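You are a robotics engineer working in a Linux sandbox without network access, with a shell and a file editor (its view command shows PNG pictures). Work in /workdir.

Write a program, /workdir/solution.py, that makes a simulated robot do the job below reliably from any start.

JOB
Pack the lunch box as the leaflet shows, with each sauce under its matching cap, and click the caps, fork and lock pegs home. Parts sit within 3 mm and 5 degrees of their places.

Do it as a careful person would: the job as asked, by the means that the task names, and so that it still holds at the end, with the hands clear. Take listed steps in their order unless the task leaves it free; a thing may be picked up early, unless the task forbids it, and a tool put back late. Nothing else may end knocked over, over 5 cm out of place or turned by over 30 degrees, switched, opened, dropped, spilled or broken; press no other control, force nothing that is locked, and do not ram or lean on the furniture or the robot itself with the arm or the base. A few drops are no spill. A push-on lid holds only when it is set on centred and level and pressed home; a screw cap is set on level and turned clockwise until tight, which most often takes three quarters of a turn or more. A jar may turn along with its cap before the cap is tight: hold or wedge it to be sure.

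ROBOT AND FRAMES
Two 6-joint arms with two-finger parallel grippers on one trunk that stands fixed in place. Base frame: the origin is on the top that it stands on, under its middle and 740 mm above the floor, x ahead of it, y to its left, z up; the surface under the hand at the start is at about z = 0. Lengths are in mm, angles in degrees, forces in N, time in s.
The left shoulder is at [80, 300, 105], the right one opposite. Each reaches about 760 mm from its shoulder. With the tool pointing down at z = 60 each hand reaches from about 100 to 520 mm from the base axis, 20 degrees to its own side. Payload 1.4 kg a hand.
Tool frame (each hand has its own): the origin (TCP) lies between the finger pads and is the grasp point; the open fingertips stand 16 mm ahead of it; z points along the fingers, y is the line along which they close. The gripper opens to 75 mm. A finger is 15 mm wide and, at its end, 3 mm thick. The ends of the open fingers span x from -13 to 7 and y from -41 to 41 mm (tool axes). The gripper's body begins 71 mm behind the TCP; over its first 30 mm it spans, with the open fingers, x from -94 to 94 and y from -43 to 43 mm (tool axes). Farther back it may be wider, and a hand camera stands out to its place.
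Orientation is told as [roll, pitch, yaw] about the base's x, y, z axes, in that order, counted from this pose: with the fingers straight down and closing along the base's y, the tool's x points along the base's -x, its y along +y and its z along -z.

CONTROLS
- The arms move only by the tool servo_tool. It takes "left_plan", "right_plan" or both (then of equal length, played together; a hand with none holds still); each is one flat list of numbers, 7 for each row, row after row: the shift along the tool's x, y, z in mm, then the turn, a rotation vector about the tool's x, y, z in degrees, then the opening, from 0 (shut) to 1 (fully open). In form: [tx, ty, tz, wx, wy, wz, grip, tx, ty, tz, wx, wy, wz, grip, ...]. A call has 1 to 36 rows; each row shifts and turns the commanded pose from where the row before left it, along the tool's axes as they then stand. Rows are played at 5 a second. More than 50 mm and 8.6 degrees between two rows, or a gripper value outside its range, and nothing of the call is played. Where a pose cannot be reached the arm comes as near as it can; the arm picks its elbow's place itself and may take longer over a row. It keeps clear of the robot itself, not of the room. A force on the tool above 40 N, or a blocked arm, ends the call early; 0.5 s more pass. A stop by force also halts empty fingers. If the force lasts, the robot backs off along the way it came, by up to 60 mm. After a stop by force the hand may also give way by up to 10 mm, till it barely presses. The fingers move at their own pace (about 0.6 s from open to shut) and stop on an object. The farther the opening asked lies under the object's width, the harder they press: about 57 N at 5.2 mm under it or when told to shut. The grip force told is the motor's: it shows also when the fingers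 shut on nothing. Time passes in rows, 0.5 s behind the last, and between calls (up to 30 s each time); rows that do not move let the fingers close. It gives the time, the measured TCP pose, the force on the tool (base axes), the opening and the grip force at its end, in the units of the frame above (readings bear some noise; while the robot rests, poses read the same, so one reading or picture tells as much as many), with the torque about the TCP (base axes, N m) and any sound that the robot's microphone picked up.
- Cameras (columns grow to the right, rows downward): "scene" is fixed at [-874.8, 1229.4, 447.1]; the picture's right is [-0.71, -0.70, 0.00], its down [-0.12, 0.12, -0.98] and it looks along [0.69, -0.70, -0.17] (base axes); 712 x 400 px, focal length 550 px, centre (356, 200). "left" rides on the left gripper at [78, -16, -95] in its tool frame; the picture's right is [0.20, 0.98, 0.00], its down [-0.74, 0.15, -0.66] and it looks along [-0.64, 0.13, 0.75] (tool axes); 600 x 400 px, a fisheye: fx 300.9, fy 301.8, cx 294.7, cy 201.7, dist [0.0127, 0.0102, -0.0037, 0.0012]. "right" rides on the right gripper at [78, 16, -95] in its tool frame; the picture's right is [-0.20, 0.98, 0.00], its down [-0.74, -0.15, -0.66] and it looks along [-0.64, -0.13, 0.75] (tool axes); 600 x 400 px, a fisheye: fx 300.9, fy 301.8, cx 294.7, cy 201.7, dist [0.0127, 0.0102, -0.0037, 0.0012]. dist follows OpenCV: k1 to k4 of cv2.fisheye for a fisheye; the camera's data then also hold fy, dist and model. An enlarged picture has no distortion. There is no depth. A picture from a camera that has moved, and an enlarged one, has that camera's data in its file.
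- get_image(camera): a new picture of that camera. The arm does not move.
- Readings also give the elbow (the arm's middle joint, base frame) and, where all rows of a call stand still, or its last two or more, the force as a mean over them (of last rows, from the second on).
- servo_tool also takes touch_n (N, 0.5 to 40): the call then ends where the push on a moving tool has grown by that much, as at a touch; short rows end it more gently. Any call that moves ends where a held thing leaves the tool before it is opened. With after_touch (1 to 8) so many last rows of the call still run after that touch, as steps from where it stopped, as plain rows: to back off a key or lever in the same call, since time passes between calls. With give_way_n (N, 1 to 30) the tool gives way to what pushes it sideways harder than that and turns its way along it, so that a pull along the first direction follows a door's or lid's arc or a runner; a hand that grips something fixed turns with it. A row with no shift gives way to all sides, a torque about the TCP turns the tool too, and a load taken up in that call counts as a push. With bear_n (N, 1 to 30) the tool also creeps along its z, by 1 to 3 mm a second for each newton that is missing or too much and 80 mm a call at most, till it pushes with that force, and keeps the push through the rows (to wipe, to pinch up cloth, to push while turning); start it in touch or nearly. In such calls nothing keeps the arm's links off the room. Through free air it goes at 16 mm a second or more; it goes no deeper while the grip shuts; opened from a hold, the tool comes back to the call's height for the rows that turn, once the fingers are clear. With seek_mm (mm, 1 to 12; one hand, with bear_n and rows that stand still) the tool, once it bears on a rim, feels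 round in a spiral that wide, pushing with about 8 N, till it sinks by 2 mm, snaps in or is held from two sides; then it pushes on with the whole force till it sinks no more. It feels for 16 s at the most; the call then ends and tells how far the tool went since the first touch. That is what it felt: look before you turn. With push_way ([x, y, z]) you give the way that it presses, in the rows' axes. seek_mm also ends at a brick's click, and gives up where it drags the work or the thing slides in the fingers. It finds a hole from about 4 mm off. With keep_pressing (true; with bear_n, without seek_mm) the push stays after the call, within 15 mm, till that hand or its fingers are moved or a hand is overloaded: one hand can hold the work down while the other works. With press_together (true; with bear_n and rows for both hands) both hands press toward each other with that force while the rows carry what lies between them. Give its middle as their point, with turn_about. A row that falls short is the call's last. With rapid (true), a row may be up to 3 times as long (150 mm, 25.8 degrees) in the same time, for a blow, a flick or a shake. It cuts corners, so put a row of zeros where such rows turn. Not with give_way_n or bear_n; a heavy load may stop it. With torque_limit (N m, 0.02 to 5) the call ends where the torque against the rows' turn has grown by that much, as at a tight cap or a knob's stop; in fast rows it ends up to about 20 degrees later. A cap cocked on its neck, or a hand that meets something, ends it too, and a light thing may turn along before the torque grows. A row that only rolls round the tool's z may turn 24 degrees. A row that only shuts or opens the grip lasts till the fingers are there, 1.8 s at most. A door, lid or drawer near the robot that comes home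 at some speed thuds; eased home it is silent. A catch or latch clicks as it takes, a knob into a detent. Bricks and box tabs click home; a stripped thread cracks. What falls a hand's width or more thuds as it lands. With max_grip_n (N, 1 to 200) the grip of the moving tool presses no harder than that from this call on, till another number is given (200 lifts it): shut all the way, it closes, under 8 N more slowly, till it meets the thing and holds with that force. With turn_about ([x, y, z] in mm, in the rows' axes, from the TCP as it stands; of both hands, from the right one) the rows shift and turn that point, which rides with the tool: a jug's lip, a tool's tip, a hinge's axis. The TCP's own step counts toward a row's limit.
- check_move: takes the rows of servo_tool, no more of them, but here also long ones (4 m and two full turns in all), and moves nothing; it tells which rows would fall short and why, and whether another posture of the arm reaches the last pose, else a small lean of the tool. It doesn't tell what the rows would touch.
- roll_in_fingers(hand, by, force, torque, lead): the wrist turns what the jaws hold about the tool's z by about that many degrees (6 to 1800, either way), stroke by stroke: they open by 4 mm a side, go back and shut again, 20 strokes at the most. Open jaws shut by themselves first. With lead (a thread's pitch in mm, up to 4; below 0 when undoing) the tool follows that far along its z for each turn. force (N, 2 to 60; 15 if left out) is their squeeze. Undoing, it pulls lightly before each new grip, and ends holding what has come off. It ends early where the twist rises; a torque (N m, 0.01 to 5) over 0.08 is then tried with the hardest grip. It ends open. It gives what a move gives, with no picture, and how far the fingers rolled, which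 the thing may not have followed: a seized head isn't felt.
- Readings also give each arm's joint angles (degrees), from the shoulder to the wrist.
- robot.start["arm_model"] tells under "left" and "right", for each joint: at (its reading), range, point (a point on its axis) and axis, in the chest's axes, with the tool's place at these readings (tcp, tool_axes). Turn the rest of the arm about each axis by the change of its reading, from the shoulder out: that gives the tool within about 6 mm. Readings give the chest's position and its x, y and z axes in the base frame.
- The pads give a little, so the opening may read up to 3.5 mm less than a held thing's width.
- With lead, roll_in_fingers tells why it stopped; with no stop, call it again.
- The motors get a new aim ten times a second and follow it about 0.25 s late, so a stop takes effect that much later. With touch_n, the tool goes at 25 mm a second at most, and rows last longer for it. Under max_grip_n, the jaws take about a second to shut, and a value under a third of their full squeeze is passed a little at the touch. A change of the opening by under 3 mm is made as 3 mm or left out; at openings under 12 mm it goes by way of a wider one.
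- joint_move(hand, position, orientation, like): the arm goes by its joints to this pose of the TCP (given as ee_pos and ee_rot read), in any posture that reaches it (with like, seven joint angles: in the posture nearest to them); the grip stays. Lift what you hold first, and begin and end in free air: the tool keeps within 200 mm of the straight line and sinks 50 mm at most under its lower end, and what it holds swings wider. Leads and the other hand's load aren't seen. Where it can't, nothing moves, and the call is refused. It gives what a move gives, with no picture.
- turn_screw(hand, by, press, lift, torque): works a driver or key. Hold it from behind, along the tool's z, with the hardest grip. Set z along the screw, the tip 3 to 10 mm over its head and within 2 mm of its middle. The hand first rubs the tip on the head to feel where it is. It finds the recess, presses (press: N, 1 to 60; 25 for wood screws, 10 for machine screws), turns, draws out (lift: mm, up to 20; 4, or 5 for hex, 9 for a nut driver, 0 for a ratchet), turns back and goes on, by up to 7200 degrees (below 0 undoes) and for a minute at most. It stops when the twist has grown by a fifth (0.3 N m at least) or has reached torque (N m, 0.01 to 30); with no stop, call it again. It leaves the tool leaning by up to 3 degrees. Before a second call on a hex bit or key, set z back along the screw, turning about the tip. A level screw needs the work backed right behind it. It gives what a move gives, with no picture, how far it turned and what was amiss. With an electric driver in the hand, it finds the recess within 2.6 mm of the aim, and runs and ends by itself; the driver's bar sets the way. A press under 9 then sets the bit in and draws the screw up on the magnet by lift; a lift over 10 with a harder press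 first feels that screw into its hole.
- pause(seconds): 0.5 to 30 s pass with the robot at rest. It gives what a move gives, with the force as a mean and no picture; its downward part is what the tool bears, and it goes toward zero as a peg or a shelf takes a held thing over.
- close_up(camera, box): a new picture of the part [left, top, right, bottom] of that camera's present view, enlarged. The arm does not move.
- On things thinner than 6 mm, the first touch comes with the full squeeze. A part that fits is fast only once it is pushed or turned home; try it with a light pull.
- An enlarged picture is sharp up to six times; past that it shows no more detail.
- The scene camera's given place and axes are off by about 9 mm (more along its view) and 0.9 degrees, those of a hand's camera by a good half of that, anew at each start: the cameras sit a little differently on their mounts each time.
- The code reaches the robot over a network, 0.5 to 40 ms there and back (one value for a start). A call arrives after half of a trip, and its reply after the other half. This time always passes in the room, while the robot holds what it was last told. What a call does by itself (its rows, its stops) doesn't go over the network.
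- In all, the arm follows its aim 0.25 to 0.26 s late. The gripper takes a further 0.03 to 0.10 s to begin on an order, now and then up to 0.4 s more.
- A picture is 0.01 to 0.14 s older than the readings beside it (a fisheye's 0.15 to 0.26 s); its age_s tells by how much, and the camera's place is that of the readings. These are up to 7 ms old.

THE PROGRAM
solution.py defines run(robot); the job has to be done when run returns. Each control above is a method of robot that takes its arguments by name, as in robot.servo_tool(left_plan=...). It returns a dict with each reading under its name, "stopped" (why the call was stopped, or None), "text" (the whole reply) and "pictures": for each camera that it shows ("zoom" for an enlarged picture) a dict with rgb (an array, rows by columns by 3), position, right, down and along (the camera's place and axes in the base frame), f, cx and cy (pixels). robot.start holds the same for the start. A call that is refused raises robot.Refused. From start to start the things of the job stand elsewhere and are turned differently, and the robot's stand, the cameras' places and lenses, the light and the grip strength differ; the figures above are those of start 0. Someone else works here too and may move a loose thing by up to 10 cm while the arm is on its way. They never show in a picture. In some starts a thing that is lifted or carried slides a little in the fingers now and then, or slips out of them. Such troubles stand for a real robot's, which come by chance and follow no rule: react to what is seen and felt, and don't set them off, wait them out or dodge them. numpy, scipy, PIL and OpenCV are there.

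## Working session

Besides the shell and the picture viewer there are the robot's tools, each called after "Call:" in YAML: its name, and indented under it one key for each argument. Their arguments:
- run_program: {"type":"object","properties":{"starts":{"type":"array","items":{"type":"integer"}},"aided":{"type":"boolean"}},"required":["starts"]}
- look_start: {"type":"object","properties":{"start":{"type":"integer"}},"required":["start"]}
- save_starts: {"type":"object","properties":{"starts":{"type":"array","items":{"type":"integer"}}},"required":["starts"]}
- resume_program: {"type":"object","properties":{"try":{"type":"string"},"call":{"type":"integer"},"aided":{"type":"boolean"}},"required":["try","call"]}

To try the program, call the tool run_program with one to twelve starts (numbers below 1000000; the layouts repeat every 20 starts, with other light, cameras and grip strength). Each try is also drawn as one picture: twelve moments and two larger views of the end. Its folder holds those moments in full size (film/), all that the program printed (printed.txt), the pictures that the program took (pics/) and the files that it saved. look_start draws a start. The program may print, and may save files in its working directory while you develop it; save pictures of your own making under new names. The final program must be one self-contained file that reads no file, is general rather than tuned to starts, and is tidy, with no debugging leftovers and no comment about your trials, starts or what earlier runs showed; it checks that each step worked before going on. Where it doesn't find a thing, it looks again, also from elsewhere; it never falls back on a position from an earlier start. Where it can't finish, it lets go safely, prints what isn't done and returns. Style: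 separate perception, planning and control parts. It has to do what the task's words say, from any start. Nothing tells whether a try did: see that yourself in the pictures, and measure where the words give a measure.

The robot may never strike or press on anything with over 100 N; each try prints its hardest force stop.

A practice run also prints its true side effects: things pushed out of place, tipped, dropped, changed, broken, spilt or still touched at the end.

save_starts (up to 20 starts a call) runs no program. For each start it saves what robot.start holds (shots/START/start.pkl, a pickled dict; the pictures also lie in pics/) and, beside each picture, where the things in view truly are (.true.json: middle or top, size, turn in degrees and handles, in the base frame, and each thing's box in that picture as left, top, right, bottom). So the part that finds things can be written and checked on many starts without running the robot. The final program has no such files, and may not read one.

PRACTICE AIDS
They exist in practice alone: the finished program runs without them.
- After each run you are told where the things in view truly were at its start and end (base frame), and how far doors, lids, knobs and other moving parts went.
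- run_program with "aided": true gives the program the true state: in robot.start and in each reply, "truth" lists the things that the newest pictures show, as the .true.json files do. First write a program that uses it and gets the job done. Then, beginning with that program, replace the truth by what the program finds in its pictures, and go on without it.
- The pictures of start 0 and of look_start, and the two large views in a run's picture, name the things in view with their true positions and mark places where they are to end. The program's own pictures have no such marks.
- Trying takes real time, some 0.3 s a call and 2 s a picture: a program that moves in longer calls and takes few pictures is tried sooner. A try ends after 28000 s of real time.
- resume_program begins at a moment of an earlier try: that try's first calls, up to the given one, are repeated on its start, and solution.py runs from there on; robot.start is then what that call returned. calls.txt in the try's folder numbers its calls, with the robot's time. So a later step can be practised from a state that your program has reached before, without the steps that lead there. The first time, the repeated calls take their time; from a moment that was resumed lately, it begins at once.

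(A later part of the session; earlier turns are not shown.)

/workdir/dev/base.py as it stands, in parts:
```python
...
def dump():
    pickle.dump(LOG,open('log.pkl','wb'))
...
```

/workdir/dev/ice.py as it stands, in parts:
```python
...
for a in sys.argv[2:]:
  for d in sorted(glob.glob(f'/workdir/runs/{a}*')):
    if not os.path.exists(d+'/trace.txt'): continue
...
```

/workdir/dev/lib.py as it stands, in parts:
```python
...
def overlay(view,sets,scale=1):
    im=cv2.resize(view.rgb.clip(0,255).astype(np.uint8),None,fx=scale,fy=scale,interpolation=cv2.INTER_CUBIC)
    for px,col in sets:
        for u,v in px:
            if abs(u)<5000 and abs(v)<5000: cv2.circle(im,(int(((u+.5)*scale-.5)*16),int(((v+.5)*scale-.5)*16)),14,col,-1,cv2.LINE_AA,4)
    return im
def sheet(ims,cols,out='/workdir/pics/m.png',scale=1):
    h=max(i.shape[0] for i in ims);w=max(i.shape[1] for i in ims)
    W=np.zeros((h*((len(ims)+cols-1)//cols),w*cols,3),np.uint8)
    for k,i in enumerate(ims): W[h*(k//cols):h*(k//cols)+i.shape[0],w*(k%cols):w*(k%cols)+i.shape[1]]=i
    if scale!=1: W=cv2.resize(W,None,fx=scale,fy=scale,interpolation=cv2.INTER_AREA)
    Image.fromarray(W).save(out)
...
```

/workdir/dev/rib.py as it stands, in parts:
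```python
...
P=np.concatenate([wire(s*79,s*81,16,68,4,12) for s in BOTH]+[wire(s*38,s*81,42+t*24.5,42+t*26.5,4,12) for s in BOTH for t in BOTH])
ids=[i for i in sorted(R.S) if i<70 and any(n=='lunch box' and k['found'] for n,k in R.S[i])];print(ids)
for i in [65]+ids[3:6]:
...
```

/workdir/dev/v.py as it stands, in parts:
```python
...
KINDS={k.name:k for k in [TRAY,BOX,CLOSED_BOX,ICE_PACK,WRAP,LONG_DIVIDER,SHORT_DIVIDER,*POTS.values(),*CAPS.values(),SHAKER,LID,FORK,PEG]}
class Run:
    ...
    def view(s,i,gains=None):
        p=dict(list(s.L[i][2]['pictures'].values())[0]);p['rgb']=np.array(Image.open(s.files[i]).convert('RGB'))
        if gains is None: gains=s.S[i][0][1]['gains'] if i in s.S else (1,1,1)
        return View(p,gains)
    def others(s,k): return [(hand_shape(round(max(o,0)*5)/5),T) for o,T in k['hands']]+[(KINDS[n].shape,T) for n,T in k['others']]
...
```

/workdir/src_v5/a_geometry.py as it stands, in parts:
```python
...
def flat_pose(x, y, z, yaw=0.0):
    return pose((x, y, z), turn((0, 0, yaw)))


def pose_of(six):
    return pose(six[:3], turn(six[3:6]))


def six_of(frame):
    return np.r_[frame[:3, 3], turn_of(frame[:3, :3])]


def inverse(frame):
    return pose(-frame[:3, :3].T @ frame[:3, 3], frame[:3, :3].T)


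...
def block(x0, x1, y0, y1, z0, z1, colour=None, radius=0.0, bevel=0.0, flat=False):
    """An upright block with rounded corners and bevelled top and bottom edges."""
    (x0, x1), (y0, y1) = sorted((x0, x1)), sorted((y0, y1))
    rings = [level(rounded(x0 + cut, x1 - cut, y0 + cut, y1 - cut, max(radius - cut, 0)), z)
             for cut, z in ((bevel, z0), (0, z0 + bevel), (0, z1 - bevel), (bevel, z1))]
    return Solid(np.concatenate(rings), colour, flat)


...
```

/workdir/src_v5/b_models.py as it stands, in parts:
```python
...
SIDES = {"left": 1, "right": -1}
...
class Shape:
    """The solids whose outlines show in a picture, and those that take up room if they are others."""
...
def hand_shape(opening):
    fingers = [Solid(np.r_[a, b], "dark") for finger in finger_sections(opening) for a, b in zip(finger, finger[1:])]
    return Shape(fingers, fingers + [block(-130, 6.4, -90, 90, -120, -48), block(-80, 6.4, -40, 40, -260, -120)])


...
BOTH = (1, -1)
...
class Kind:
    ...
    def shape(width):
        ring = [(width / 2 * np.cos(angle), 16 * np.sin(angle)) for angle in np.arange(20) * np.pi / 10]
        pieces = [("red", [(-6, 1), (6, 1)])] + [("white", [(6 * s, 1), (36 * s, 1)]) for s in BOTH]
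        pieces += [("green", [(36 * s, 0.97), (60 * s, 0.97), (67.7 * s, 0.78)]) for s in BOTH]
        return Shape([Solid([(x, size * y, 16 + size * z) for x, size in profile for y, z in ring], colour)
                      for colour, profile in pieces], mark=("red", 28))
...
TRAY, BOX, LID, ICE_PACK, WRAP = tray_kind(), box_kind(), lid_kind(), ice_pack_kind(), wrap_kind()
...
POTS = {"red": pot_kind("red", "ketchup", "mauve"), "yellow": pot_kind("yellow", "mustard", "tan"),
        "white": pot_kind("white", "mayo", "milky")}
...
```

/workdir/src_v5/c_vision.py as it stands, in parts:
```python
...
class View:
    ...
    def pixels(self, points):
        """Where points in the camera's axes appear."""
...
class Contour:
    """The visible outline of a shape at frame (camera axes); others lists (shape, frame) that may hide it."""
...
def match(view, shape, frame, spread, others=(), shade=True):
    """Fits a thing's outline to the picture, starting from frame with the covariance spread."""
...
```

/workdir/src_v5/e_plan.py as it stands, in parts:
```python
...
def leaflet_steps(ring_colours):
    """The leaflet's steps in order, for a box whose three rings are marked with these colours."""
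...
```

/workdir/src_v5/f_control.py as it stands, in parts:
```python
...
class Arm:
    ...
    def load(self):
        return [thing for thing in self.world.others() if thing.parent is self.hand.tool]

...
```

```bash
cd /workdir; cat dev/v.py dev/ed.py dev/show.py; cat runs/042_start26/trace.txt | head -30
```

```text
"""v.py run [list | idx... | name substring]: overlays of logged sightings"""
import os,sys
sys.path.insert(0,'/workdir/dev')
from lib import *
KINDS={k.name:k for k in [TRAY,BOX,CLOSED_BOX,ICE_PACK,WRAP,LONG_DIVIDER,SHORT_DIVIDER,*POTS.values(),*CAPS.values(),SHAKER,LID,FORK,PEG]}
class Run:
    def __init__(s,name):
        s.dir=glob.glob(f'/workdir/runs/{name}*')[0] if '_' not in name else f'/workdir/runs/{name}'
        s.L,s.N=pickle.load(open(s.dir+'/log.pkl','rb'))
        fs=[f for f in sorted(glob.glob(s.dir+'/pics/*.png'),key=lambda f:int(os.path.basename(f).split('_')[0])) if not os.path.basename(f).startswith('000')]
        ids=[i for i,(n,k,r) in enumerate(s.L) if n in('get_image','close_up')]
        s.files=dict(zip(ids,fs[len(fs)-len(ids):]));s.ok=len(ids)==len(fs)
        s.S={}
        for i,a,k in s.N:
            if a[0]=='sight': s.S.setdefault(i,[]).append((a[1],k))
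    def view(s,i,gains=None):
        p=dict(list(s.L[i][2]['pictures'].values())[0]);p['rgb']=np.array(Image.open(s.files[i]).convert('RGB'))
        if gains is None: gains=s.S[i][0][1]['gains'] if i in s.S else (1,1,1)
        return View(p,gains)
    def others(s,k): return [(hand_shape(round(max(o,0)*5)/5),T) for o,T in k['hands']]+[(KINDS[n].shape,T) for n,T in k['others']]
    def draw(s,i,scale=1,only=None):
        v=s.view(i);sets=[];best={}
        for n,k in s.S.get(i,[]):
            if only and only not in n: continue
            if n not in best or k['support']>=best[n]['support'] or k['found']: best[n]=k
        for n,k in best.items():
            c=Contour(v,KINDS[n].shape,k['frame']@pose_of(k['change']),s.others(k))
            if not len(c.points): continue
            o,wt=c.borders(v,3);ok=((abs(o)<2.5*np.hypot(.3,.12*c.scale)[:,None])&(wt>.15)).any(1)
            sets+=[(c.pixels[~ok],(255,0,255)),(c.pixels[ok],(255,255,0))]
        im=overlay(v,sets,scale);cv2.putText(im,str(i),(5,22),0,.7,(255,0,255),2);return im
if __name__=='__main__':
    R=Run(sys.argv[1]);a=sys.argv[2:]
    if not a:
        print(R.ok)
        for i in R.files: print(i,os.path.basename(R.files[i]),' '.join(f"{n}:{k['support']:.2f}" for n,k in R.S.get(i,[]))[:170])
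    else:
        sc=1;cols=3
        for x in list(a):
            if x.startswith('s='): sc=float(x[2:]);a.remove(x)
            if x.startswith('c='): cols=int(x[2:]);a.remove(x)
        sheet([R.draw(int(i),sc) for i in a],min(cols,len(a)))
def sub(f,a,b,n=1):
    f='/workdir/src/'+{'a':'a_geometry','b':'b_models','c':'c_vision','d':'d_estimate','e':'e_plan','f':'f_control','g':'g_job'}[f]+'.py'
    s=open(f).read(); assert s.count(a)>=1,(f,a); assert n!=1 or s.count(a)==1,('many',f,a); open(f,'w').write(s.replace(a,b))
"""show.py RUN a b: short view of logged calls"""
import sys,glob,pickle,numpy as np
d=glob.glob(f'/workdir/runs/{sys.argv[1]}*')[0] if '_' not in sys.argv[1] else '/workdir/runs/'+sys.argv[1]
L,N=pickle.load(open(d+'/log.pkl','rb'))
P={i:k for i,a,k in N if a[0]=='send'}
def n(v,d=1): return '['+' '.join(f'{x:.{d}f}' for x in np.ravel(v))+']'
for i in range(int(sys.argv[2]),int(sys.argv[3])+1):
    name,kw,r=L[i]
    if name!='servo_tool': print(i,name); continue
    h=[k[:-5] for k in kw if k.endswith('_plan')][0];pl=np.reshape(kw[h+'_plan'],(-1,7))
    tip=P[i]['pose']@(0,0,16,1) if i in P else ()
    print(i,h[0],len(pl),'op',round(pl[-1,6]*75,1),'w',r[h+'_width'],'ff',r[h+'_finger_force'],'F',r[h+'_force'],'tip',n(tip[:3]),r['stopped'] or '',r.get('heard') or '')
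    if len(sys.argv)>4:
        for t in r.get('truth') or []:
            if sys.argv[4] in t['name']: print('      ',t['name'],n(t['centre']),t.get('yaw'),t.get('tilt'))
missing [] box [304.1 95.2] 176@48
[0@48] drag left -> [210.3 79.5] 136
ice pack@73 left 0.96/303 yaw -90 lean 0 roll -0 w 29.6 F 21.1
  see@77 0.90/168 0.99/481 0.99/481 chg [-0.3 -0.5 1.0 -1.2 -1.9 0.5] off [-1.0 -1.9 74.2 -1.9 -2.0 0.0]
  see@88 0.90/172 1.00/260 1.00/260 chg [0.5 0.2 0.4 -0.2 0.8 -0.3] off [1.0 0.2 10.4 0.1 -0.1 0.0]
  see@91 0.89/171 1.00/260 1.00/260 chg [0.5 0.2 0.4 -0.1 0.8 -0.3] off [-0.1 0.2 10.0 0.0 0.0 0.2]
  down@97 [0.2 0.4 1.7 0.1 -0.2 0.1] F [0.9, -0.2, 2.1] 
  set@106 ice pack True 0.85/198 [2.4 1.1 1.7] 
[1@106] wrap@115 left 0.81/350 yaw 90 lean -0 roll 0 w 31.0 F 3.5
  see@119 0.78/241 0.98/484 0.98/484 chg [-0.5 -0.1 1.1 -0.0 0.1 -0.1] off [-0.2 -1.8 59.7 -0.4 0.1 0.5]
  see@129 0.77/237 1.00/313 1.00/313 chg [0.4 0.1 -0.5 -0.0 0.5 -0.0] off [-0.7 0.8 6.9 0.2 -0.1 -0.1]
  see@135 0.77/237 1.00/314 1.00/314 chg [0.2 0.2 -0.9 0.1 2.2 0.1] off [-0.7 0.2 5.6 -0.0 -2.0 -0.5]
  see@140 0.78/237 1.00/318 1.00/318 chg [0.0 0.1 -0.1 0.1 0.3 -0.0] off [0.4 -0.8 6.2 -0.1 0.0 0.0]
  down@144 [-0.0 1.0 2.5 0.3 -0.1 -0.0] F [-0.9, 0.0, 3.5] 
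  set@149 wrap True 0.82/359 [0.5 1.6 1.6] 
[2@149] long divider@158 left 0.92/402 yaw 90 lean 12 roll 0 w 11.3 F 26.1
  see@162 0.92/163 0.96/498 0.96/498 chg [-0.1 -0.0 1.3 0.4 0.3 -0.1] off [-0.7 0.0 79.1 -0.3 -0.2 0.0]
  see@168 0.95/166 0.98/504 0.98/504 chg [-0.4 -0.0 0.6 0.2 -0.0 0.0] off [0.1 -0.3 66.3 0.0 0.0 -0.1]
  down@177 [0.5 -0.3 0.8 -0.1 -0.1 -0.0] F [-1.0, 0.9, 5.0] 
  set@182 long divider True 0.93/366 [0.3 0.2 0.7] 
[3@182] short divider@190 left 0.85/210 yaw -90 lean -0 roll 1 w 11.3 F 25.6
  see@193 0.98/90 0.81/481 0.81/481 chg [0.4 0.7 0.0 0.6 -0.2 0.1] off [1.2 0.3 79.2 -0.0 -0.0 -0.1]
  see@201 0.93/87 0.83/486 0.83/486 chg [0.2 0.0 0.0 0.0 -0.3 -0.1] off [0.8 -0.2 66.0 0.0 -0.1 0.0]
  see@206 0.96/94 0.84/482 0.84/482 chg [0.1 -0.1 0.0 -0.0 -0.2 -0.1] off [-0.0 -0.2 66.6 0.0 0.2 0.0]
  down@216 [-0.0 -0.2 1.3 -0.1 -0.1 0.0] F [0.1, -0.4, 5.3] 
  set@221 short divider True 0.80/94 [0.3 -0.8 0.7] 
[4@221] ketchup pot@232 left 0.90/108 yaw 90 lean 18 roll -0 w 35.1 F 17.2
  see@236 0.90/99 0.98/364 0.98/364 chg [0.1 -0.3 0.5 0.4 0.3 0.0] off [-1.9 -0.8 74.9 -0.3 0.4 0.2]
  see@249 0.97/106 0.98/354 0.98/354 chg [0.0 -0.2 0.2 0.1 0.0 -0.0] off [-0.8 0.4 14.4 0.0 0.1 -0.1]
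  see@253 0.97/106 0.98/352 0.98/352 chg [0.0 -0.2 0.2 0.1 0.1 -0.0] off [-0.3 0.5 13.9 0.0 -0.0 -0.1]
```

```bash
cd /workdir; cat > /tmp/rib2.py <<'E'
import sys;sys.path.insert(0,'/workdir/dev')
from v import *
ribs=[block(s*79,s*81,15.5,68.5,4,12,'teal') for s in BOTH]+[block(s*30,s*81,42+t*24.5,42+t*26.5,4,12,'teal') for s in BOTH for t in BOTH]
RB=Shape(BOX.shape.looks,BOX.shape.bulk+ribs)
seat=leaflet_steps(list(POTS))[0].seat
for a in sys.argv[1:]:
  for d in sorted(glob.glob(f'/workdir/runs/{a}*')):
    if not os.path.exists(d+'/trace.txt'): continue
    R=Run(d.split('/')[-1]);n0=0
    for i in sorted(R.S):
        ks=[k for n,k in R.S[i] if n=='ice pack' and k['found'] and not k['held']]
        tr=R.L[i][2].get('truth') or []
        if not ks or not [1 for n,T in ks[0]['others'] if n=='lunch box']: continue
        k=ks[0]
        bx=[T for n,T in k['others'] if n=='lunch box'][0]
        if np.linalg.norm((inverse(bx)@k['frame'])[:3,3]-seat[:3,3])>15: continue
        n0+=1
        if n0>3: break
        v=R.view(i);s=''
        there=inverse(bx)@k['frame'];sp=np.eye(4) if there[0,0]>0 else flat_pose(0,0,0,180)
        fr=bx@seat@sp
        for shp in (BOX.shape,RB):
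          oth=[(hand_shape(round(max(o,0)*5)/5),T) for o,T in k['hands']]+[(shp if n=='lunch box' else KINDS[n].shape,T) for n,T in k['others']]
          for dbt in ((1,1,1,1,1,1),(2,2,4,5,3,2)):
            m=match(v,ICE_PACK.shape,fr,np.diag(np.square(dbt))+0.,oth)
            e=six_of(inverse(seat)@inverse(bx)@fr@pose_of(m.change)@sp)
            s+=f" ({e[0]:4.1f} {e[1]:4.1f} {e[2]:4.1f}|{e[3]:4.1f} {e[4]:4.1f}) {m.support:.2f}"
          s+=' ||'
        t=[t for t in tr if 'ice' in t['name']]
        print(d.split('/')[-1][4:].replace('start',''),i,s,t and (t[0]['centre'][2],t[0].get('tilt')))
E
OMP_NUM_THREADS=1 python3 /tmp/rib2.py 034 035 036 037 038 041 042
```

```text
6 89  ( 0.7 -0.2  1.5| 0.4 -1.5) 0.70 ( 1.6 -0.3  3.7|-0.1 -2.0) 0.72 || ( 0.7 -0.2  1.5| 0.4 -1.5) 0.70 ( 1.6 -0.3  3.7|-0.1 -2.0) 0.72 || (12.0, 0)
7 94  ( 0.7 -0.0  1.7| 0.3 -0.9) 0.60 ( 2.3 -0.7  8.0|-1.4 -4.7) 0.64 || ( 0.7 -0.0  1.7| 0.3 -0.9) 0.60 ( 2.3 -0.7  8.0|-1.4 -4.7) 0.64 || (12.0, 0)
7 96  ( 0.5 -0.7  0.9|-0.0 -0.2) 0.78 ( 1.0 -0.7  2.0|-0.1 -0.4) 0.82 || ( 0.5 -0.7  0.9|-0.0 -0.2) 0.78 ( 1.0 -0.7  2.0|-0.1 -0.4) 0.82 || (12.0, 0)
7 98  ( 2.3 -0.5  1.7|-1.0 -0.5) 0.71 ( 3.4 -0.3  2.8|-0.6 -0.6) 0.75 || ( 2.3 -0.5  1.7|-1.0 -0.5) 0.71 ( 3.4 -0.3  2.8|-0.6 -0.6) 0.75 || (12.0, 0)
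8 87  ( 1.2  0.2  2.8| 0.3 -1.2) 0.71 ( 1.7  0.4  4.5| 1.1 -1.9) 0.77 || ( 1.2  0.2  2.7| 0.3 -1.2) 0.70 ( 1.7  0.4  4.6| 1.0 -1.9) 0.77 || (12.0, 0)
8 89  (-1.1 -1.1 -1.6| 1.2  0.5) 0.90 (-1.0 -1.3 -2.1| 2.1  1.2) 0.90 || (-1.1 -1.1 -1.6| 1.2  0.5) 0.90 (-1.0 -1.3 -2.1| 2.1  1.2) 0.90 || (12.0, 0)
8 91  (-0.4 -0.4 -0.7| 0.6  0.4) 0.90 (-0.4 -0.4 -0.8| 0.9  0.4) 0.90 || (-0.4 -0.4 -0.7| 0.6  0.4) 0.90 (-0.4 -0.4 -0.8| 0.9  0.4) 0.90 || (12.0, 0)
10 131  (-3.1  0.0  0.4|-0.5  1.6) 0.76 (-4.2 -0.3  2.6|-0.5  2.2) 0.76 || (-3.4 -0.0  0.9|-0.5  1.7) 0.76 (-4.0 -0.3  2.3|-0.8  2.1) 0.80 || (16.0, 3)
10 133  (-3.7  0.9  4.7|-0.7  0.6) 0.96 (-3.7  1.1  6.0|-0.5  0.8) 0.91 || (-3.7  0.9  4.7|-0.7  0.6) 0.96 (-3.7  1.1  6.0|-0.5  0.8) 0.91 || (16.0, 3)
10 135  (-1.2  0.3  2.8|-0.1 -0.7) 0.41 (-3.2  1.2  8.9| 0.3 -1.4) 0.63 || (-4.5 -0.1  3.5| 0.2  1.5) 0.60 (-3.2  1.2  9.0| 0.1 -1.5) 0.64 || (16.0, 3)
7 101  ( 0.5 -0.2 -0.0| 0.1 -0.3) 0.84 ( 2.8 -0.1  4.7| 0.3 -1.8) 0.88 || ( 0.7 -0.3  0.4|-0.3 -0.3) 0.82 ( 2.8 -0.0  4.7| 0.6 -1.9) 0.88 || (12.0, 0)
7 103  ( 0.8 -0.4 -1.0| 0.5  0.2) 0.75 ( 2.8 -1.5  3.1|-0.1 -0.1) 0.79 || ( 0.8 -0.4 -0.9| 0.5  0.2) 0.76 ( 0.4  0.0 -1.7| 1.8  0.3) 0.80 || (12.0, 0)
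9 99  (-1.5 -0.5  3.2| 0.3  2.1) 0.73 (-1.0  1.0  7.5| 9.1  1.9) 0.88 || (-1.5 -0.5  3.2| 0.3  2.1) 0.73 (-1.0  1.0  7.5| 9.1  1.9) 0.88 || (19.0, 9)
9 101  (-1.5  0.8  5.4| 2.4  2.6) 0.67 (-1.3  0.9  6.7| 8.3  2.4) 0.79 || (-1.5  0.7  5.6| 2.6  2.5) 0.70 (-1.3  0.9  6.8| 8.2  2.4) 0.78 || (19.0, 9)
9 103  (-0.8  0.7  3.1| 0.7  1.2) 0.48 (-1.1  1.4  5.1|10.3  1.8) 0.52 || (-0.9  0.6  3.2| 0.8  1.3) 0.47 (-1.0  1.4  5.1|10.1  1.9) 0.59 || (19.0, 9)
11 110  (-0.1 -0.6  0.1|-0.0  0.0) 0.73 (-0.2 -0.6 -0.0| 0.0  0.1) 0.74 || (-0.1 -0.6  0.1|-0.0  0.0) 0.73 (-0.2 -0.6 -0.0| 0.0  0.1) 0.74 || (12.0, 0)
12 136  ( 0.5 -0.6  0.3| 0.2  0.1) 0.68 ( 0.8 -0.6  0.9| 0.4 -0.1) 0.72 || ( 0.5 -0.6  0.3| 0.2  0.1) 0.68 ( 0.8 -0.6  0.9| 0.4 -0.1) 0.72 || (12.0, 0)
13 100  (-0.2 -0.8 -0.5|-0.2 -0.1) 0.66 ( 0.1 -0.8 -1.1|-0.5 -0.3) 0.69 || (-0.2 -0.9 -0.6|-0.2 -0.2) 0.66 ( 0.3 -0.6 -1.7|-0.4 -0.5) 0.67 || (12.0, 0)
14 139  (-0.3 -0.2  1.6|-0.5 -1.7) 0.69 ( 0.6 -0.2  3.8|-0.9 -2.4) 0.72 || (-0.3 -0.2  1.6|-0.5 -1.7) 0.69 ( 0.6 -0.2  3.8|-0.9 -2.4) 0.72 || (12.0, 0)
15 102  ( 1.2  0.1  2.2| 0.2 -1.1) 0.65 ( 2.2 -0.1  5.0|-1.0 -1.8) 0.72 || ( 1.2  0.1  2.2| 0.2 -1.1) 0.65 ( 2.2 -0.1  5.0|-1.0 -1.8) 0.72 || (12.0, 0)
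16 90  ( 0.3  1.7  1.4| 6.3 -1.2) 0.81 (-0.1  1.9  2.8| 8.5 -0.7) 0.82 || ( 0.3  1.7  1.4| 6.3 -1.2) 0.80 (-0.1  2.0  2.7| 8.6 -0.8) 0.82 || (16.0, 9)
16 92  (-0.0  2.0  2.1| 3.4  0.3) 0.82 ( 0.0  2.3  2.6| 8.6  0.2) 0.88 || (-0.0  2.0  2.1| 3.9  0.3) 0.88 ( 0.0  2.3  2.6| 8.9  0.2) 0.94 || (16.0, 9)
16 94  (-0.9  1.1  1.3| 2.7  0.2) 0.83 (-0.9  1.6  1.0| 9.0  1.1) 0.86 || (-0.9  1.1  1.2| 2.6  0.2) 0.84 (-0.9  1.5  0.9| 8.9  1.1) 0.85 || (16.0, 9)
17 108  (-0.7 -0.5 -0.0|-0.0 -0.0) 0.85 (-0.9 -0.5 -0.3|-0.0  0.0) 0.86 || (-0.7 -0.5 -0.0|-0.0 -0.0) 0.85 (-0.9 -0.5 -0.3|-0.0  0.0) 0.86 || (12.0, 0)
18 105  ( 1.1 -0.3  2.0|-0.0 -1.2) 0.62 ( 2.2 -0.6  4.4|-1.1 -1.8) 0.65 || ( 1.1 -0.3  2.0|-0.0 -1.2) 0.62 ( 2.2 -0.6  4.4|-1.1 -1.8) 0.65 || (12.0, 0)
19 108  ( 1.1 -0.0  2.1| 0.4 -1.2) 0.67 ( 2.0 -0.1  3.9|-0.3 -1.5) 0.68 || ( 1.1 -0.0  2.1| 0.4 -1.2) 0.67 ( 2.0 -0.1  3.9|-0.3 -1.5) 0.68 || (12.0, 0)
19 108  (-1.0 -1.4 -0.0|-0.8 -0.4) 0.74 (-1.1 -1.4  0.2|-1.2 -0.3) 0.73 || (-1.0 -1.4 -0.0|-0.9 -0.4) 0.73 (-1.6 -1.3  0.8| 1.6 -0.2) 0.72 || (12.0, 0)
3 99  ( 0.3 -0.6 -0.3| 0.3  0.0) 0.88 ( 0.1 -0.6 -0.8| 0.4  0.2) 0.86 || ( 0.3 -0.6 -0.3| 0.3  0.0) 0.88 ( 0.1 -0.6 -0.8| 0.4  0.2) 0.86 || (12.0, 0)
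20 103  (-0.3 -0.0  1.7| 0.3 -0.8) 0.55 ( 1.5 -0.0  5.2| 0.8 -1.8) 0.54 || (-0.3 -0.0  1.7| 0.3 -0.8) 0.55 ( 1.5 -0.0  5.2| 0.8 -1.8) 0.54 || (12.0, 0)
21 90  ( 1.0  0.1  1.7|-0.0 -1.7) 0.60 ( 2.4  0.0  5.1|-0.2 -2.5) 0.64 || ( 1.0  0.1  1.7|-0.0 -1.6) 0.58 ( 2.6  0.0  5.4|-0.2 -2.6) 0.62 || (12.0, 0)
21 92  (-0.0 -0.3 -0.7| 0.5 -0.3) 0.77 (-0.1 -0.1 -0.9| 1.0 -0.2) 0.77 || (-0.0 -0.2 -0.8| 0.4 -0.3) 0.78 (-0.0  0.2 -1.2| 0.4  0.4) 0.78 || (12.0, 0)
22 102  (-0.4 -0.3 -0.4| 0.2 -0.3) 0.80 (-0.2 -0.2 -0.9| 0.4 -0.4) 0.76 || (-0.5 -0.3 -0.4| 0.2 -0.3) 0.79 (-0.2 -0.2 -0.9| 0.4 -0.4) 0.77 || (12.0, 0)
24 183  ( 0.8 -0.3  1.1| 0.1 -0.8) 0.66 ( 1.1 -0.2  2.1| 0.3 -1.3) 0.63 || ( 0.8 -0.3  1.1| 0.0 -0.8) 0.66 ( 1.1 -0.3  2.0| 0.2 -1.3) 0.62 || (12.0, 0)
25 97  (-0.5 -0.7 -0.2| 0.6  0.0) 0.63 ( 1.1  0.2  4.6| 1.2 -2.5) 0.69 || (-0.5 -0.7 -0.2| 0.6  0.0) 0.63 ( 1.1  0.2  4.6| 1.2 -2.5) 0.69 || (12.0, 0)
26 102  ( 1.3 -0.6  1.5| 1.6 -1.7) 0.77 ( 4.2 -0.2  8.1| 2.2 -3.9) 0.81 || ( 0.5 -0.7  0.4| 1.3 -1.6) 0.77 ( 3.5 -0.4  6.5| 1.5 -3.6) 0.81 || (16.0, 3)
26 104  ( 3.1 -0.9  2.6| 0.6 -2.4) 0.84 ( 3.6 -1.9  5.9|-0.6 -4.0) 0.83 || ( 1.4 -0.6  1.4| 0.4 -3.6) 0.79 ( 3.6 -1.9  5.9|-0.7 -4.0) 0.83 || (16.0, 3)
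26 106  ( 1.9 -1.6  1.1|-0.2 -1.7) 0.85 ( 1.8 -1.5  1.7|-0.4 -2.4) 0.87 || ( 1.9 -1.6  1.1|-0.2 -1.7) 0.85 ( 1.8 -1.5  1.7|-0.4 -2.4) 0.87 || (16.0, 3)
```

```bash
cd /workdir; cat > /tmp/rib3.py <<'E'
import sys;sys.path.insert(0,'/workdir/dev')
from v import *
seat=leaflet_steps(list(POTS))[0].seat
ims=[]
for run,i in [('042_start21',90),('037_start15',102),('042_start26',102),('042_start26',104)]:
    R=Run(run);k=[k for n,k in R.S[i] if n=='ice pack'][0]
    bx=[T for n,T in k['others'] if n=='lunch box'][0];v=R.view(i)
    c=Contour(v,ICE_PACK.shape,bx@seat,R.others(k),spacing=8)
    s=4
    im=overlay(v,[(c.pixels,(255,255,0))],s)
    lo=(c.pixels.min(0)-35).clip(0).astype(int)*s;hi=(c.pixels.max(0)+35).astype(int)*s
    im=im[lo[1]:hi[1],lo[0]:hi[0]]
    f=min(900/im.shape[1],600/im.shape[0]);im=cv2.resize(im,None,fx=f,fy=f,interpolation=cv2.INTER_AREA)
    o=np.zeros((600,900,3),np.uint8);o[:im.shape[0],:im.shape[1]]=im[:600,:900];ims.append(o)
sheet(ims,2)
E
OMP_NUM_THREADS=1 python3 /tmp/rib3.py
```

```text
(no output)
```

View /workdir/pics/m.png

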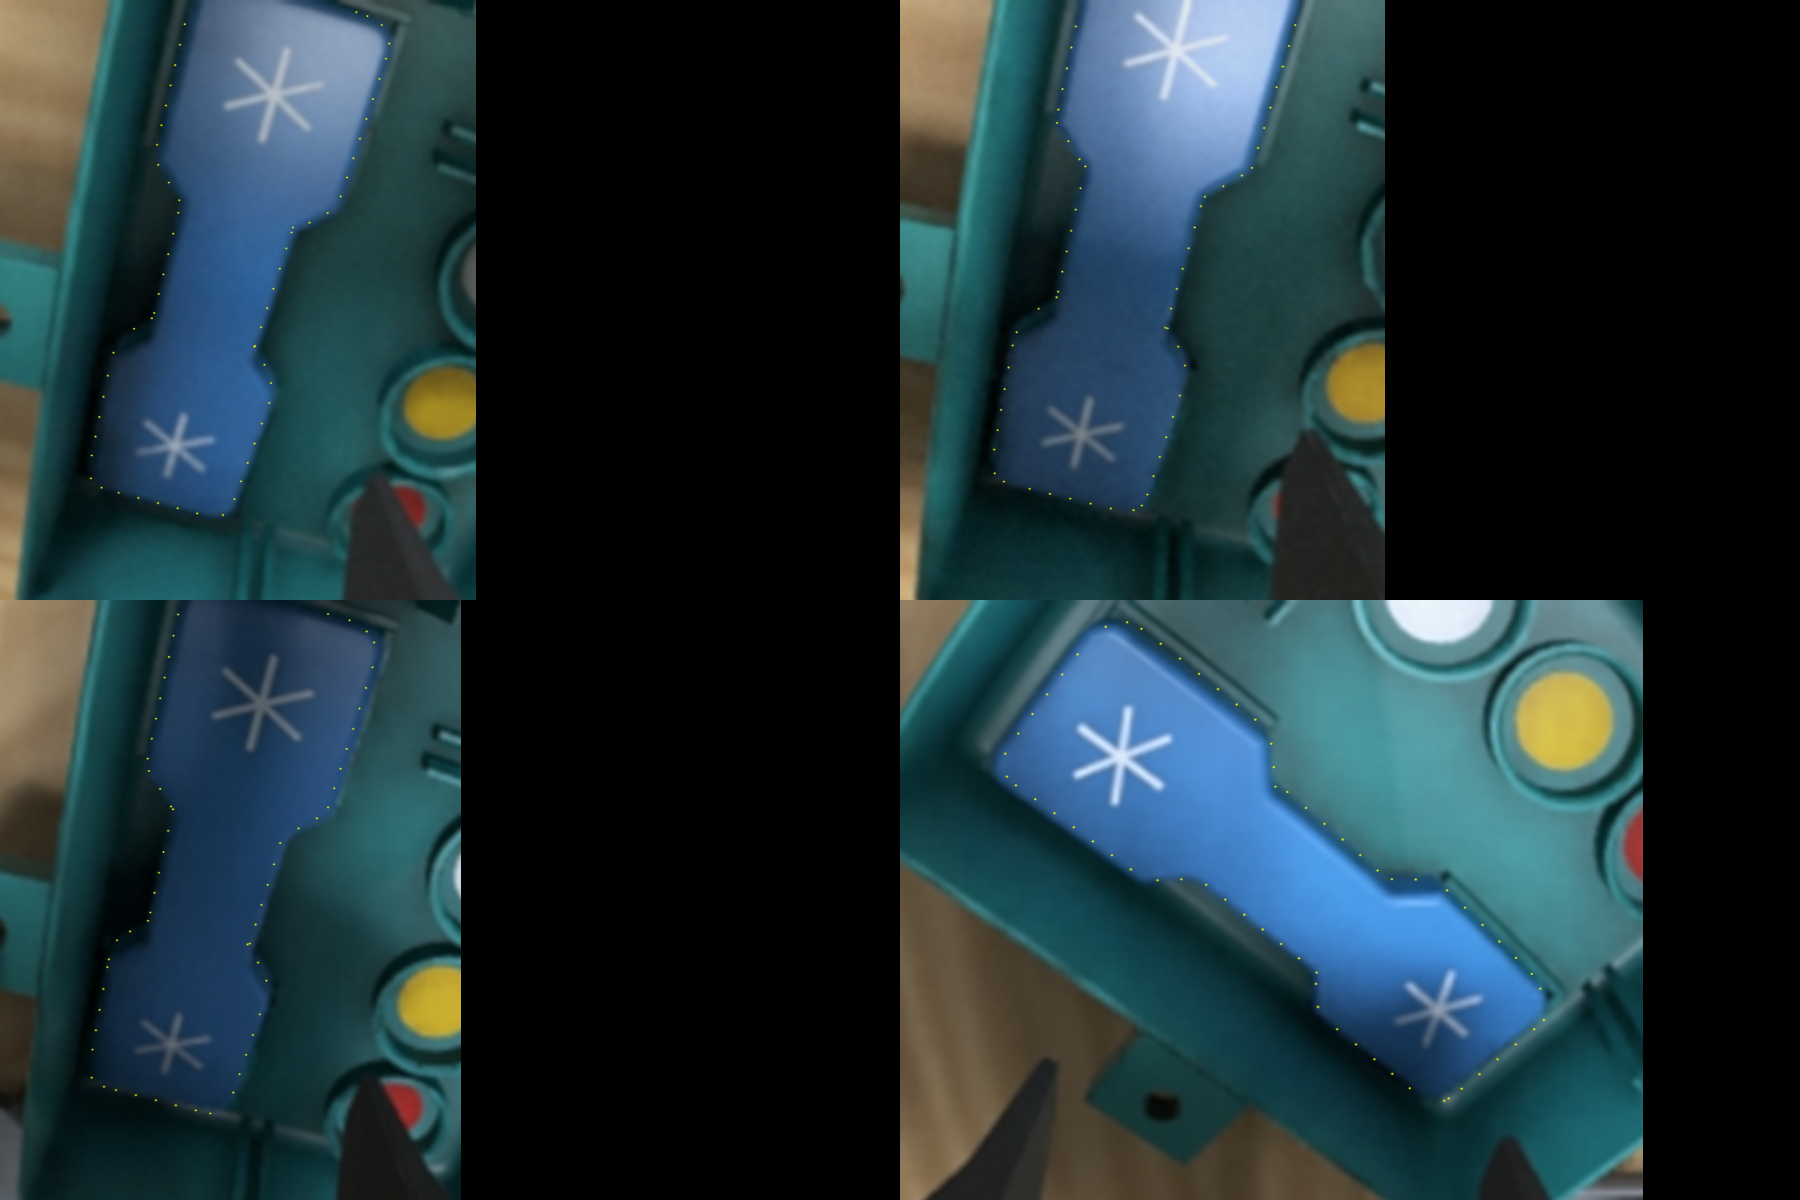

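```bash
cd /workdir; python3 dev/show.py 042_start26 88 102 "ice"; python3 dev/show.py 042_start21 80 90 "ice"
```

```text
88 get_image
89 l 2 op 0.0 w 29.6 ff 21.1 F [-0.5, 0.6, -1.3] tip [180.7 49.9 22.6]  
       ice pack [183.0 50.0 27.0] -44.0 8
90 l 2 op 0.0 w 29.6 ff 21.2 F [-0.4, 1.0, -1.8] tip [180.7 49.8 22.7]  
       ice pack [183.0 50.0 27.0] -44.0 8
91 get_image
92 l 2 op 0.0 w 29.6 ff 20.7 F [-0.6, -0.4, -0.6] tip [181.2 49.7 20.0]  
       ice pack [183.0 50.0 24.0] -44.0 8
93 l 2 op 0.0 w 29.6 ff 21.4 F [-0.7, 0.9, -0.9] tip [180.4 49.5 21.4]  
       ice pack [183.0 50.0 26.0] -44.0 8
94 l 2 op 0.0 w 29.6 ff 21.2 F [-0.5, 0.2, -1.3] tip [180.6 49.5 21.4]  
       ice pack [183.0 50.0 26.0] -44.0 8
95 l 2 op 0.0 w 29.6 ff 21.5 F [-0.2, 0.2, -0.4] tip [180.0 50.8 20.0]  
       ice pack [182.0 51.0 24.0] -44.0 8
96 l 3 op 0.0 w 29.6 ff 20.4 F [0.0, -0.6, 3.2] tip [180.3 49.9 18.8]  
       ice pack [182.0 51.0 23.0] -44.0 8
97 l 3 op 0.0 w 29.6 ff 21.3 F [0.9, -0.2, 2.1] tip [180.3 49.8 14.6]  
       ice pack [182.0 50.0 19.0] -45.0 8
98 l 2 op 0.0 w 29.6 ff 20.9 F [0.4, -0.4, 0.2] tip [180.2 49.9 14.7]  
       ice pack [182.0 51.0 19.0] -45.0 8
99 l 2 op 36.0 w 35.7 ff 0.1 F [0.2, -0.2, 0.4] tip [180.1 50.0 14.2]  
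       ice pack [182.0 50.0 16.0] -44.0 3
100 l 10 op 36.0 w 35.7 ff 0.1 F [-0.5, -0.1, 0.0] tip [180.9 49.9 85.1]  
       ice pack [182.0 50.0 16.0] -44.0 3
101 l 4 op 75.0 w 74.8 ff 0.0 F [0.7, -0.1, -0.5] tip [181.6 49.1 94.8]  
       ice pack [182.0 50.0 16.0] -44.0 3
102 get_image
80 get_image
81 l 2 op 0.0 w 29.7 ff 21.7 F [1.1, -0.2, -0.6] tip [233.3 -45.9 18.5]  
       ice pack [244.0 -47.0 22.0] -179.0 7
82 l 2 op 0.0 w 29.7 ff 21.7 F [0.1, -0.8, -1.0] tip [234.9 -48.0 20.7]  
       ice pack [245.0 -49.0 24.0] -179.0 8
83 l 2 op 0.0 w 29.7 ff 21.4 F [-0.2, -1.1, -0.9] tip [233.6 -45.9 17.8]  
       ice pack [244.0 -48.0 21.0] -179.0 7
84 l 2 op 0.0 w 29.7 ff 21.1 F [-0.3, -0.8, -1.5] tip [233.7 -45.7 18.2]  
       ice pack [244.0 -47.0 21.0] -180.0 8
85 l 3 op 0.0 w 29.7 ff 20.8 F [-0.5, -0.1, 0.4] tip [234.1 -46.4 11.7]  
       ice pack [244.0 -48.0 16.0] -179.0 8
86 l 2 op 0.0 w 29.7 ff 21.6 F [-0.1, 0.7, -0.6] tip [233.8 -46.4 11.8]  
       ice pack [244.0 -48.0 16.0] -179.0 8
87 l 2 op 36.0 w 35.7 ff 0.1 F [-0.9, -0.1, 0.9] tip [233.8 -46.7 11.8]  
       ice pack [244.0 -48.0 12.0] -179.0 0
88 l 10 op 36.0 w 35.7 ff 0.0 F [-0.1, 0.0, -0.8] tip [234.5 -47.7 85.1]  
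       ice pack [244.0 -48.0 12.0] -179.0 0
89 l 4 op 75.0 w 74.7 ff 0.0 F [0.7, 0.2, -0.7] tip [235.5 -49.0 96.5]  
       ice pack [244.0 -48.0 12.0] -179.0 0
90 get_image
```

```bash
cd /workdir; python3 dev/sc.py 034 035 036 037 038 041 042 | sed -E 's/.*(start[0-9]+).*(wrap\([^)]*\)).*/\1 \2/' | tr '\n' ' '; echo; for r in runs/03[5-8]* runs/04[12]*; do echo -n "$(basename $r | cut -c5-) "; awk '/^\[1@/{f=1} /^\[2@/{f=0} f' $r/trace.txt | grep -E "down|set|wrap@" | sed -E 's/F \[.*//; s/@[0-9]+//g; s/left.*yaw/yaw/; s/ w [0-9.]+ F.*//' | tr -s ' \n' ' '; echo; done
```

```text
start6 wrap(-1,1,0|0,0) start7 wrap(0,2,0|0,0) start8 wrap(1,1,0|0,0) start10 wrap(-3,-1,0|0,0) start7 wrap(2,0,0|0,0) start9 wrap(1,0,0|0,0) start11 wrap(0,-1,0|0,0) start12 wrap(0,1,0|0,0) start13 wrap(-1,-2,0|0,0) start14 wrap(-2,1,0|0,0) start15 wrap(0,1,0|0,0) start16 wrap(-1,1,0|0,0) start17 wrap(1,-1,0|0,0) start18 wrap(1,-1,0|0,0) start19 wrap(0,1,0|0,0) start19 wrap(2,0,0|0,0) start3 wrap(-2,0,0|0,0) start20 wrap(0,-1,0|0,0) start21 wrap(-2,1,0|1,0) start22 wrap(-1,0,0|0,0) start24 wrap(-1,0,0|0,0) start25 wrap(-1,2,0|0,0) start26 wrap(1,-1,4|0,3) 
start10 [1] wrap yaw 92 lean -6 roll -0 down [-1.0 -1.0 0.9 -0.3 0.0 0.2] set wrap True 0.89/411 [1.3 0.3 0.4] 
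start7 [1] wrap yaw 90 lean 0 roll 0 down [0.9 0.7 1.8 0.0 0.0 -0.2] set wrap True 0.85/360 [0.4 -0.7 0.8] 
start9 [1] wrap yaw 92 lean 6 roll -0 down [-0.7 -0.3 0.9 -0.0 0.0 0.2] set wrap True 0.90/336 [0.7 -0.2 0.6] 
start11 [1] wrap yaw -91 lean 6 roll 0 down [-0.3 -0.2 0.7 0.0 0.1 0.2] set wrap True 0.88/357 [0.8 0.0 0.6] 
start12 [1] wrap yaw 89 lean 6 roll 0 down [-0.9 0.9 1.0 0.3 0.3 0.1] set wrap True 0.90/347 [1.1 0.4 0.2] 
start13 [1] wrap yaw 87 lean -6 roll 0 down [-0.1 -0.8 1.1 -0.3 0.3 -0.1] set wrap True 0.87/386 [0.5 0.4 0.2] 
start14 [1] wrap yaw 90 lean -0 roll 0 down [-1.8 1.9 1.4 0.4 0.7 -0.0] set wrap True 0.96/442 [2.0 0.1 0.2] 
start15 [1] wrap yaw 90 lean -0 roll 0 down [-0.0 0.5 0.9 0.0 0.0 -0.1] set wrap True 0.93/374 [0.8 0.2 0.3] 
start16 [1] wrap yaw -88 lean -6 roll -0 down [0.3 0.3 1.3 0.1 -0.0 -0.0] set wrap True 0.88/391 [0.5 0.5 0.3] 
start17 [1] wrap yaw 90 lean 6 roll -0 down [0.1 0.4 0.5 0.1 0.1 0.0] set wrap True 0.85/348 [0.8 -0.1 0.2] 
start18 [1] wrap yaw 90 lean 6 roll 0 down [-0.3 0.7 -0.0 0.1 0.0 -0.0] set wrap True 0.86/331 [0.2 -0.2 0.4] 
start19 [1] wrap yaw -86 lean 6 roll 0 down [-0.8 0.7 0.9 0.1 0.1 -0.1] set wrap True 0.85/341 [1.3 0.0 0.5] 
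start19 [1] wrap yaw -86 lean -6 roll -0 down [0.3 0.4 1.4 0.0 -0.1 -0.1] set wrap True 0.84/382 [1.7 -0.6 0.7] 
start3 [1] wrap yaw 91 lean 6 roll 0 down [-1.6 1.1 1.2 0.4 0.4 0.0] set wrap True 0.91/340 [2.6 0.1 0.4] 
start20 [1] wrap yaw 92 lean 0 roll -0 down [-0.1 0.1 1.6 0.1 -0.0 -0.1] set wrap True 0.86/368 [1.2 -0.3 0.5] 
start21 [1] wrap yaw 90 lean -6 roll 0 down [-0.6 1.3 0.8 0.5 0.2 -0.1] set wrap True 0.87/386 [1.3 0.3 0.8] 
start22 [1] wrap yaw -89 lean -6 roll -0 down [0.1 -0.6 0.6 -0.3 0.1 -0.1] set wrap True 0.90/405 [0.2 0.3 0.4] 
start24 [1] wrap yaw 91 lean 6 roll 0 down [-1.6 -0.0 1.1 0.0 0.3 -0.2] set wrap True 0.83/333 [1.9 0.0 0.6] 
start25 [1] wrap yaw -87 lean 0 roll 0 down [-0.5 1.6 1.0 0.3 0.2 -0.0] set wrap True 0.84/348 [1.5 -0.0 0.5] 
start26 [1] wrap yaw 90 lean -0 roll 0 down [-0.0 1.0 2.5 0.3 -0.1 -0.0] set wrap True 0.82/359 [0.5 1.6 1.6] 
```

```bash
cd /workdir; cat dev/js.py; cat > /tmp/fr.py <<'E'
import sys;sys.path.insert(0,'/workdir/dev')
from lib import *
rows=[]
for d in sorted(glob.glob('/workdir/runs/03[5-8]*')+glob.glob('/workdir/runs/04[12]*')):
    L,N=pickle.load(open(d+'/log.pkl','rb'))
    P=[(i,a[1],k) for i,a,k in N if a[0]=='send']
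    for hand in SIDES:
        Q=[(i,k) for i,h,k in P if h==hand]
        for (i0,a),(i1,b),(i2,c) in zip(Q,Q[1:],Q[2:]):
            free1=np.abs(c['sag']-b['sag']).max()>0   # sag learnt after b
            rows.append((int(d.split('start')[1]),SIDES[hand],i1,free1,a['q'],b['q'],a['aim'],b['aim'],a['sag'],b['sag'],L[i1][2][hand+'_force']))
pickle.dump(rows,open('/tmp/fr.pkl','wb'));print(len(rows))
E
OMP_NUM_THREADS=1 python3 /tmp/fr.py; python3 dev/js.py 042_start21 76 86
```

```text
"""js.py run a b: joint aims and moves"""
from v import *
d=f'/workdir/runs/{sys.argv[1]}';L,N=pickle.load(open(d+'/log.pkl','rb'));S=[(i,aa[1],k) for i,aa,k in N if aa[0]=='send'];p=None
f=lambda v:' '.join(f'{x:5.2f}' for x in v)
for i,nm,k in S:
    if int(sys.argv[2])<=i<=int(sys.argv[3]) and p is not None:
        print(i,len(L[i][1][nm+'_plan'])//7,'daim',f(k['aim']-p['aim']),'| dq',f(k['q']-p['q']),'| aim-q',f(k['aim']-k['q']),'| d',(k['pose']@PAD-p['pose']@PAD)[:3,3].round(1))
    p=k
print(p['q'].round(),[k['sag'] for i,nm,k in S if i<=int(sys.argv[3])][-1])
10502
76 3 daim  0.00  0.29  1.58 -1.85  0.22  0.00 | dq  0.00  0.22  1.94 -2.02 -0.04  0.00 | aim-q  0.16  0.51 -0.04 -0.40 -0.23  0.12 | d [-0.8  1.1 -9.8]
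77 3 daim  0.00  0.43  1.18 -1.69  0.31  0.00 | dq  0.01  0.40  1.13 -1.77  0.23  0.08 | aim-q  0.15  0.54  0.01 -0.31 -0.15  0.04 | d [ 1.3 -0.7 -7.5]
78 3 daim  0.00  0.49  1.30 -1.69 -0.31 -0.26 | dq  0.00  0.70  0.98 -1.29 -0.08 -0.28 | aim-q  0.15  0.33  0.32 -0.71 -0.38  0.06 | d [-0.5  0.6 -8.6]
79 2 daim  0.00  0.00  0.00  0.00  0.00  0.00 | dq  0.00 -0.01  0.03 -0.03  0.00  0.01 | aim-q  0.15  0.34  0.29 -0.69 -0.38  0.05 | d [-0.   0.  -0.1]
81 2 daim -0.24 -0.53  0.71 -0.83  0.00  0.24 | dq  0.00 -0.09  0.97 -0.98 -0.02  0.15 | aim-q -0.09 -0.10  0.03 -0.53 -0.36  0.14 | d [-0.5  0.  -3.3]
82 2 daim -0.23  0.00 -0.98  0.23  0.00  0.00 | dq -0.01  0.09 -0.66  0.20  0.04  0.08 | aim-q -0.30 -0.20 -0.29 -0.50 -0.40  0.06 | d [ 1.7 -2.1  2.2]
83 2 daim  0.00 -0.56  1.16 -0.27  0.00 -0.37 | dq -0.02 -0.03  0.72 -0.34 -0.03 -0.02 | aim-q -0.28 -0.73  0.15 -0.43 -0.37 -0.29 | d [-1.3  2.1 -2.9]
84 2 daim  0.00  0.01 -1.03  0.59  0.00 -0.11 | dq -0.02 -0.07  0.01 -0.03 -0.03 -0.42 | aim-q -0.26 -0.65 -0.89  0.19 -0.34  0.03 | d [0.1 0.2 0.4]
85 3 daim  0.00  1.60  2.09 -2.34  0.00  0.57 | dq  0.00  0.20  1.25 -1.81  0.01  0.40 | aim-q -0.26  0.74 -0.05 -0.34 -0.35  0.19 | d [ 0.4 -0.7 -6.5]
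86 2 daim  0.00 -0.42  0.00  0.02  0.00  0.00 | dq  0.00  0.01 -0.02  0.06 -0.10 -0.04 | aim-q -0.26  0.32 -0.03 -0.39 -0.25  0.23 | d [-0.3  0.   0.1]
[ -3.  -9. 105.  81.  89.   1.] [-0.07 -0.17 -0.39 -0.1  -0.3   0.11]
```

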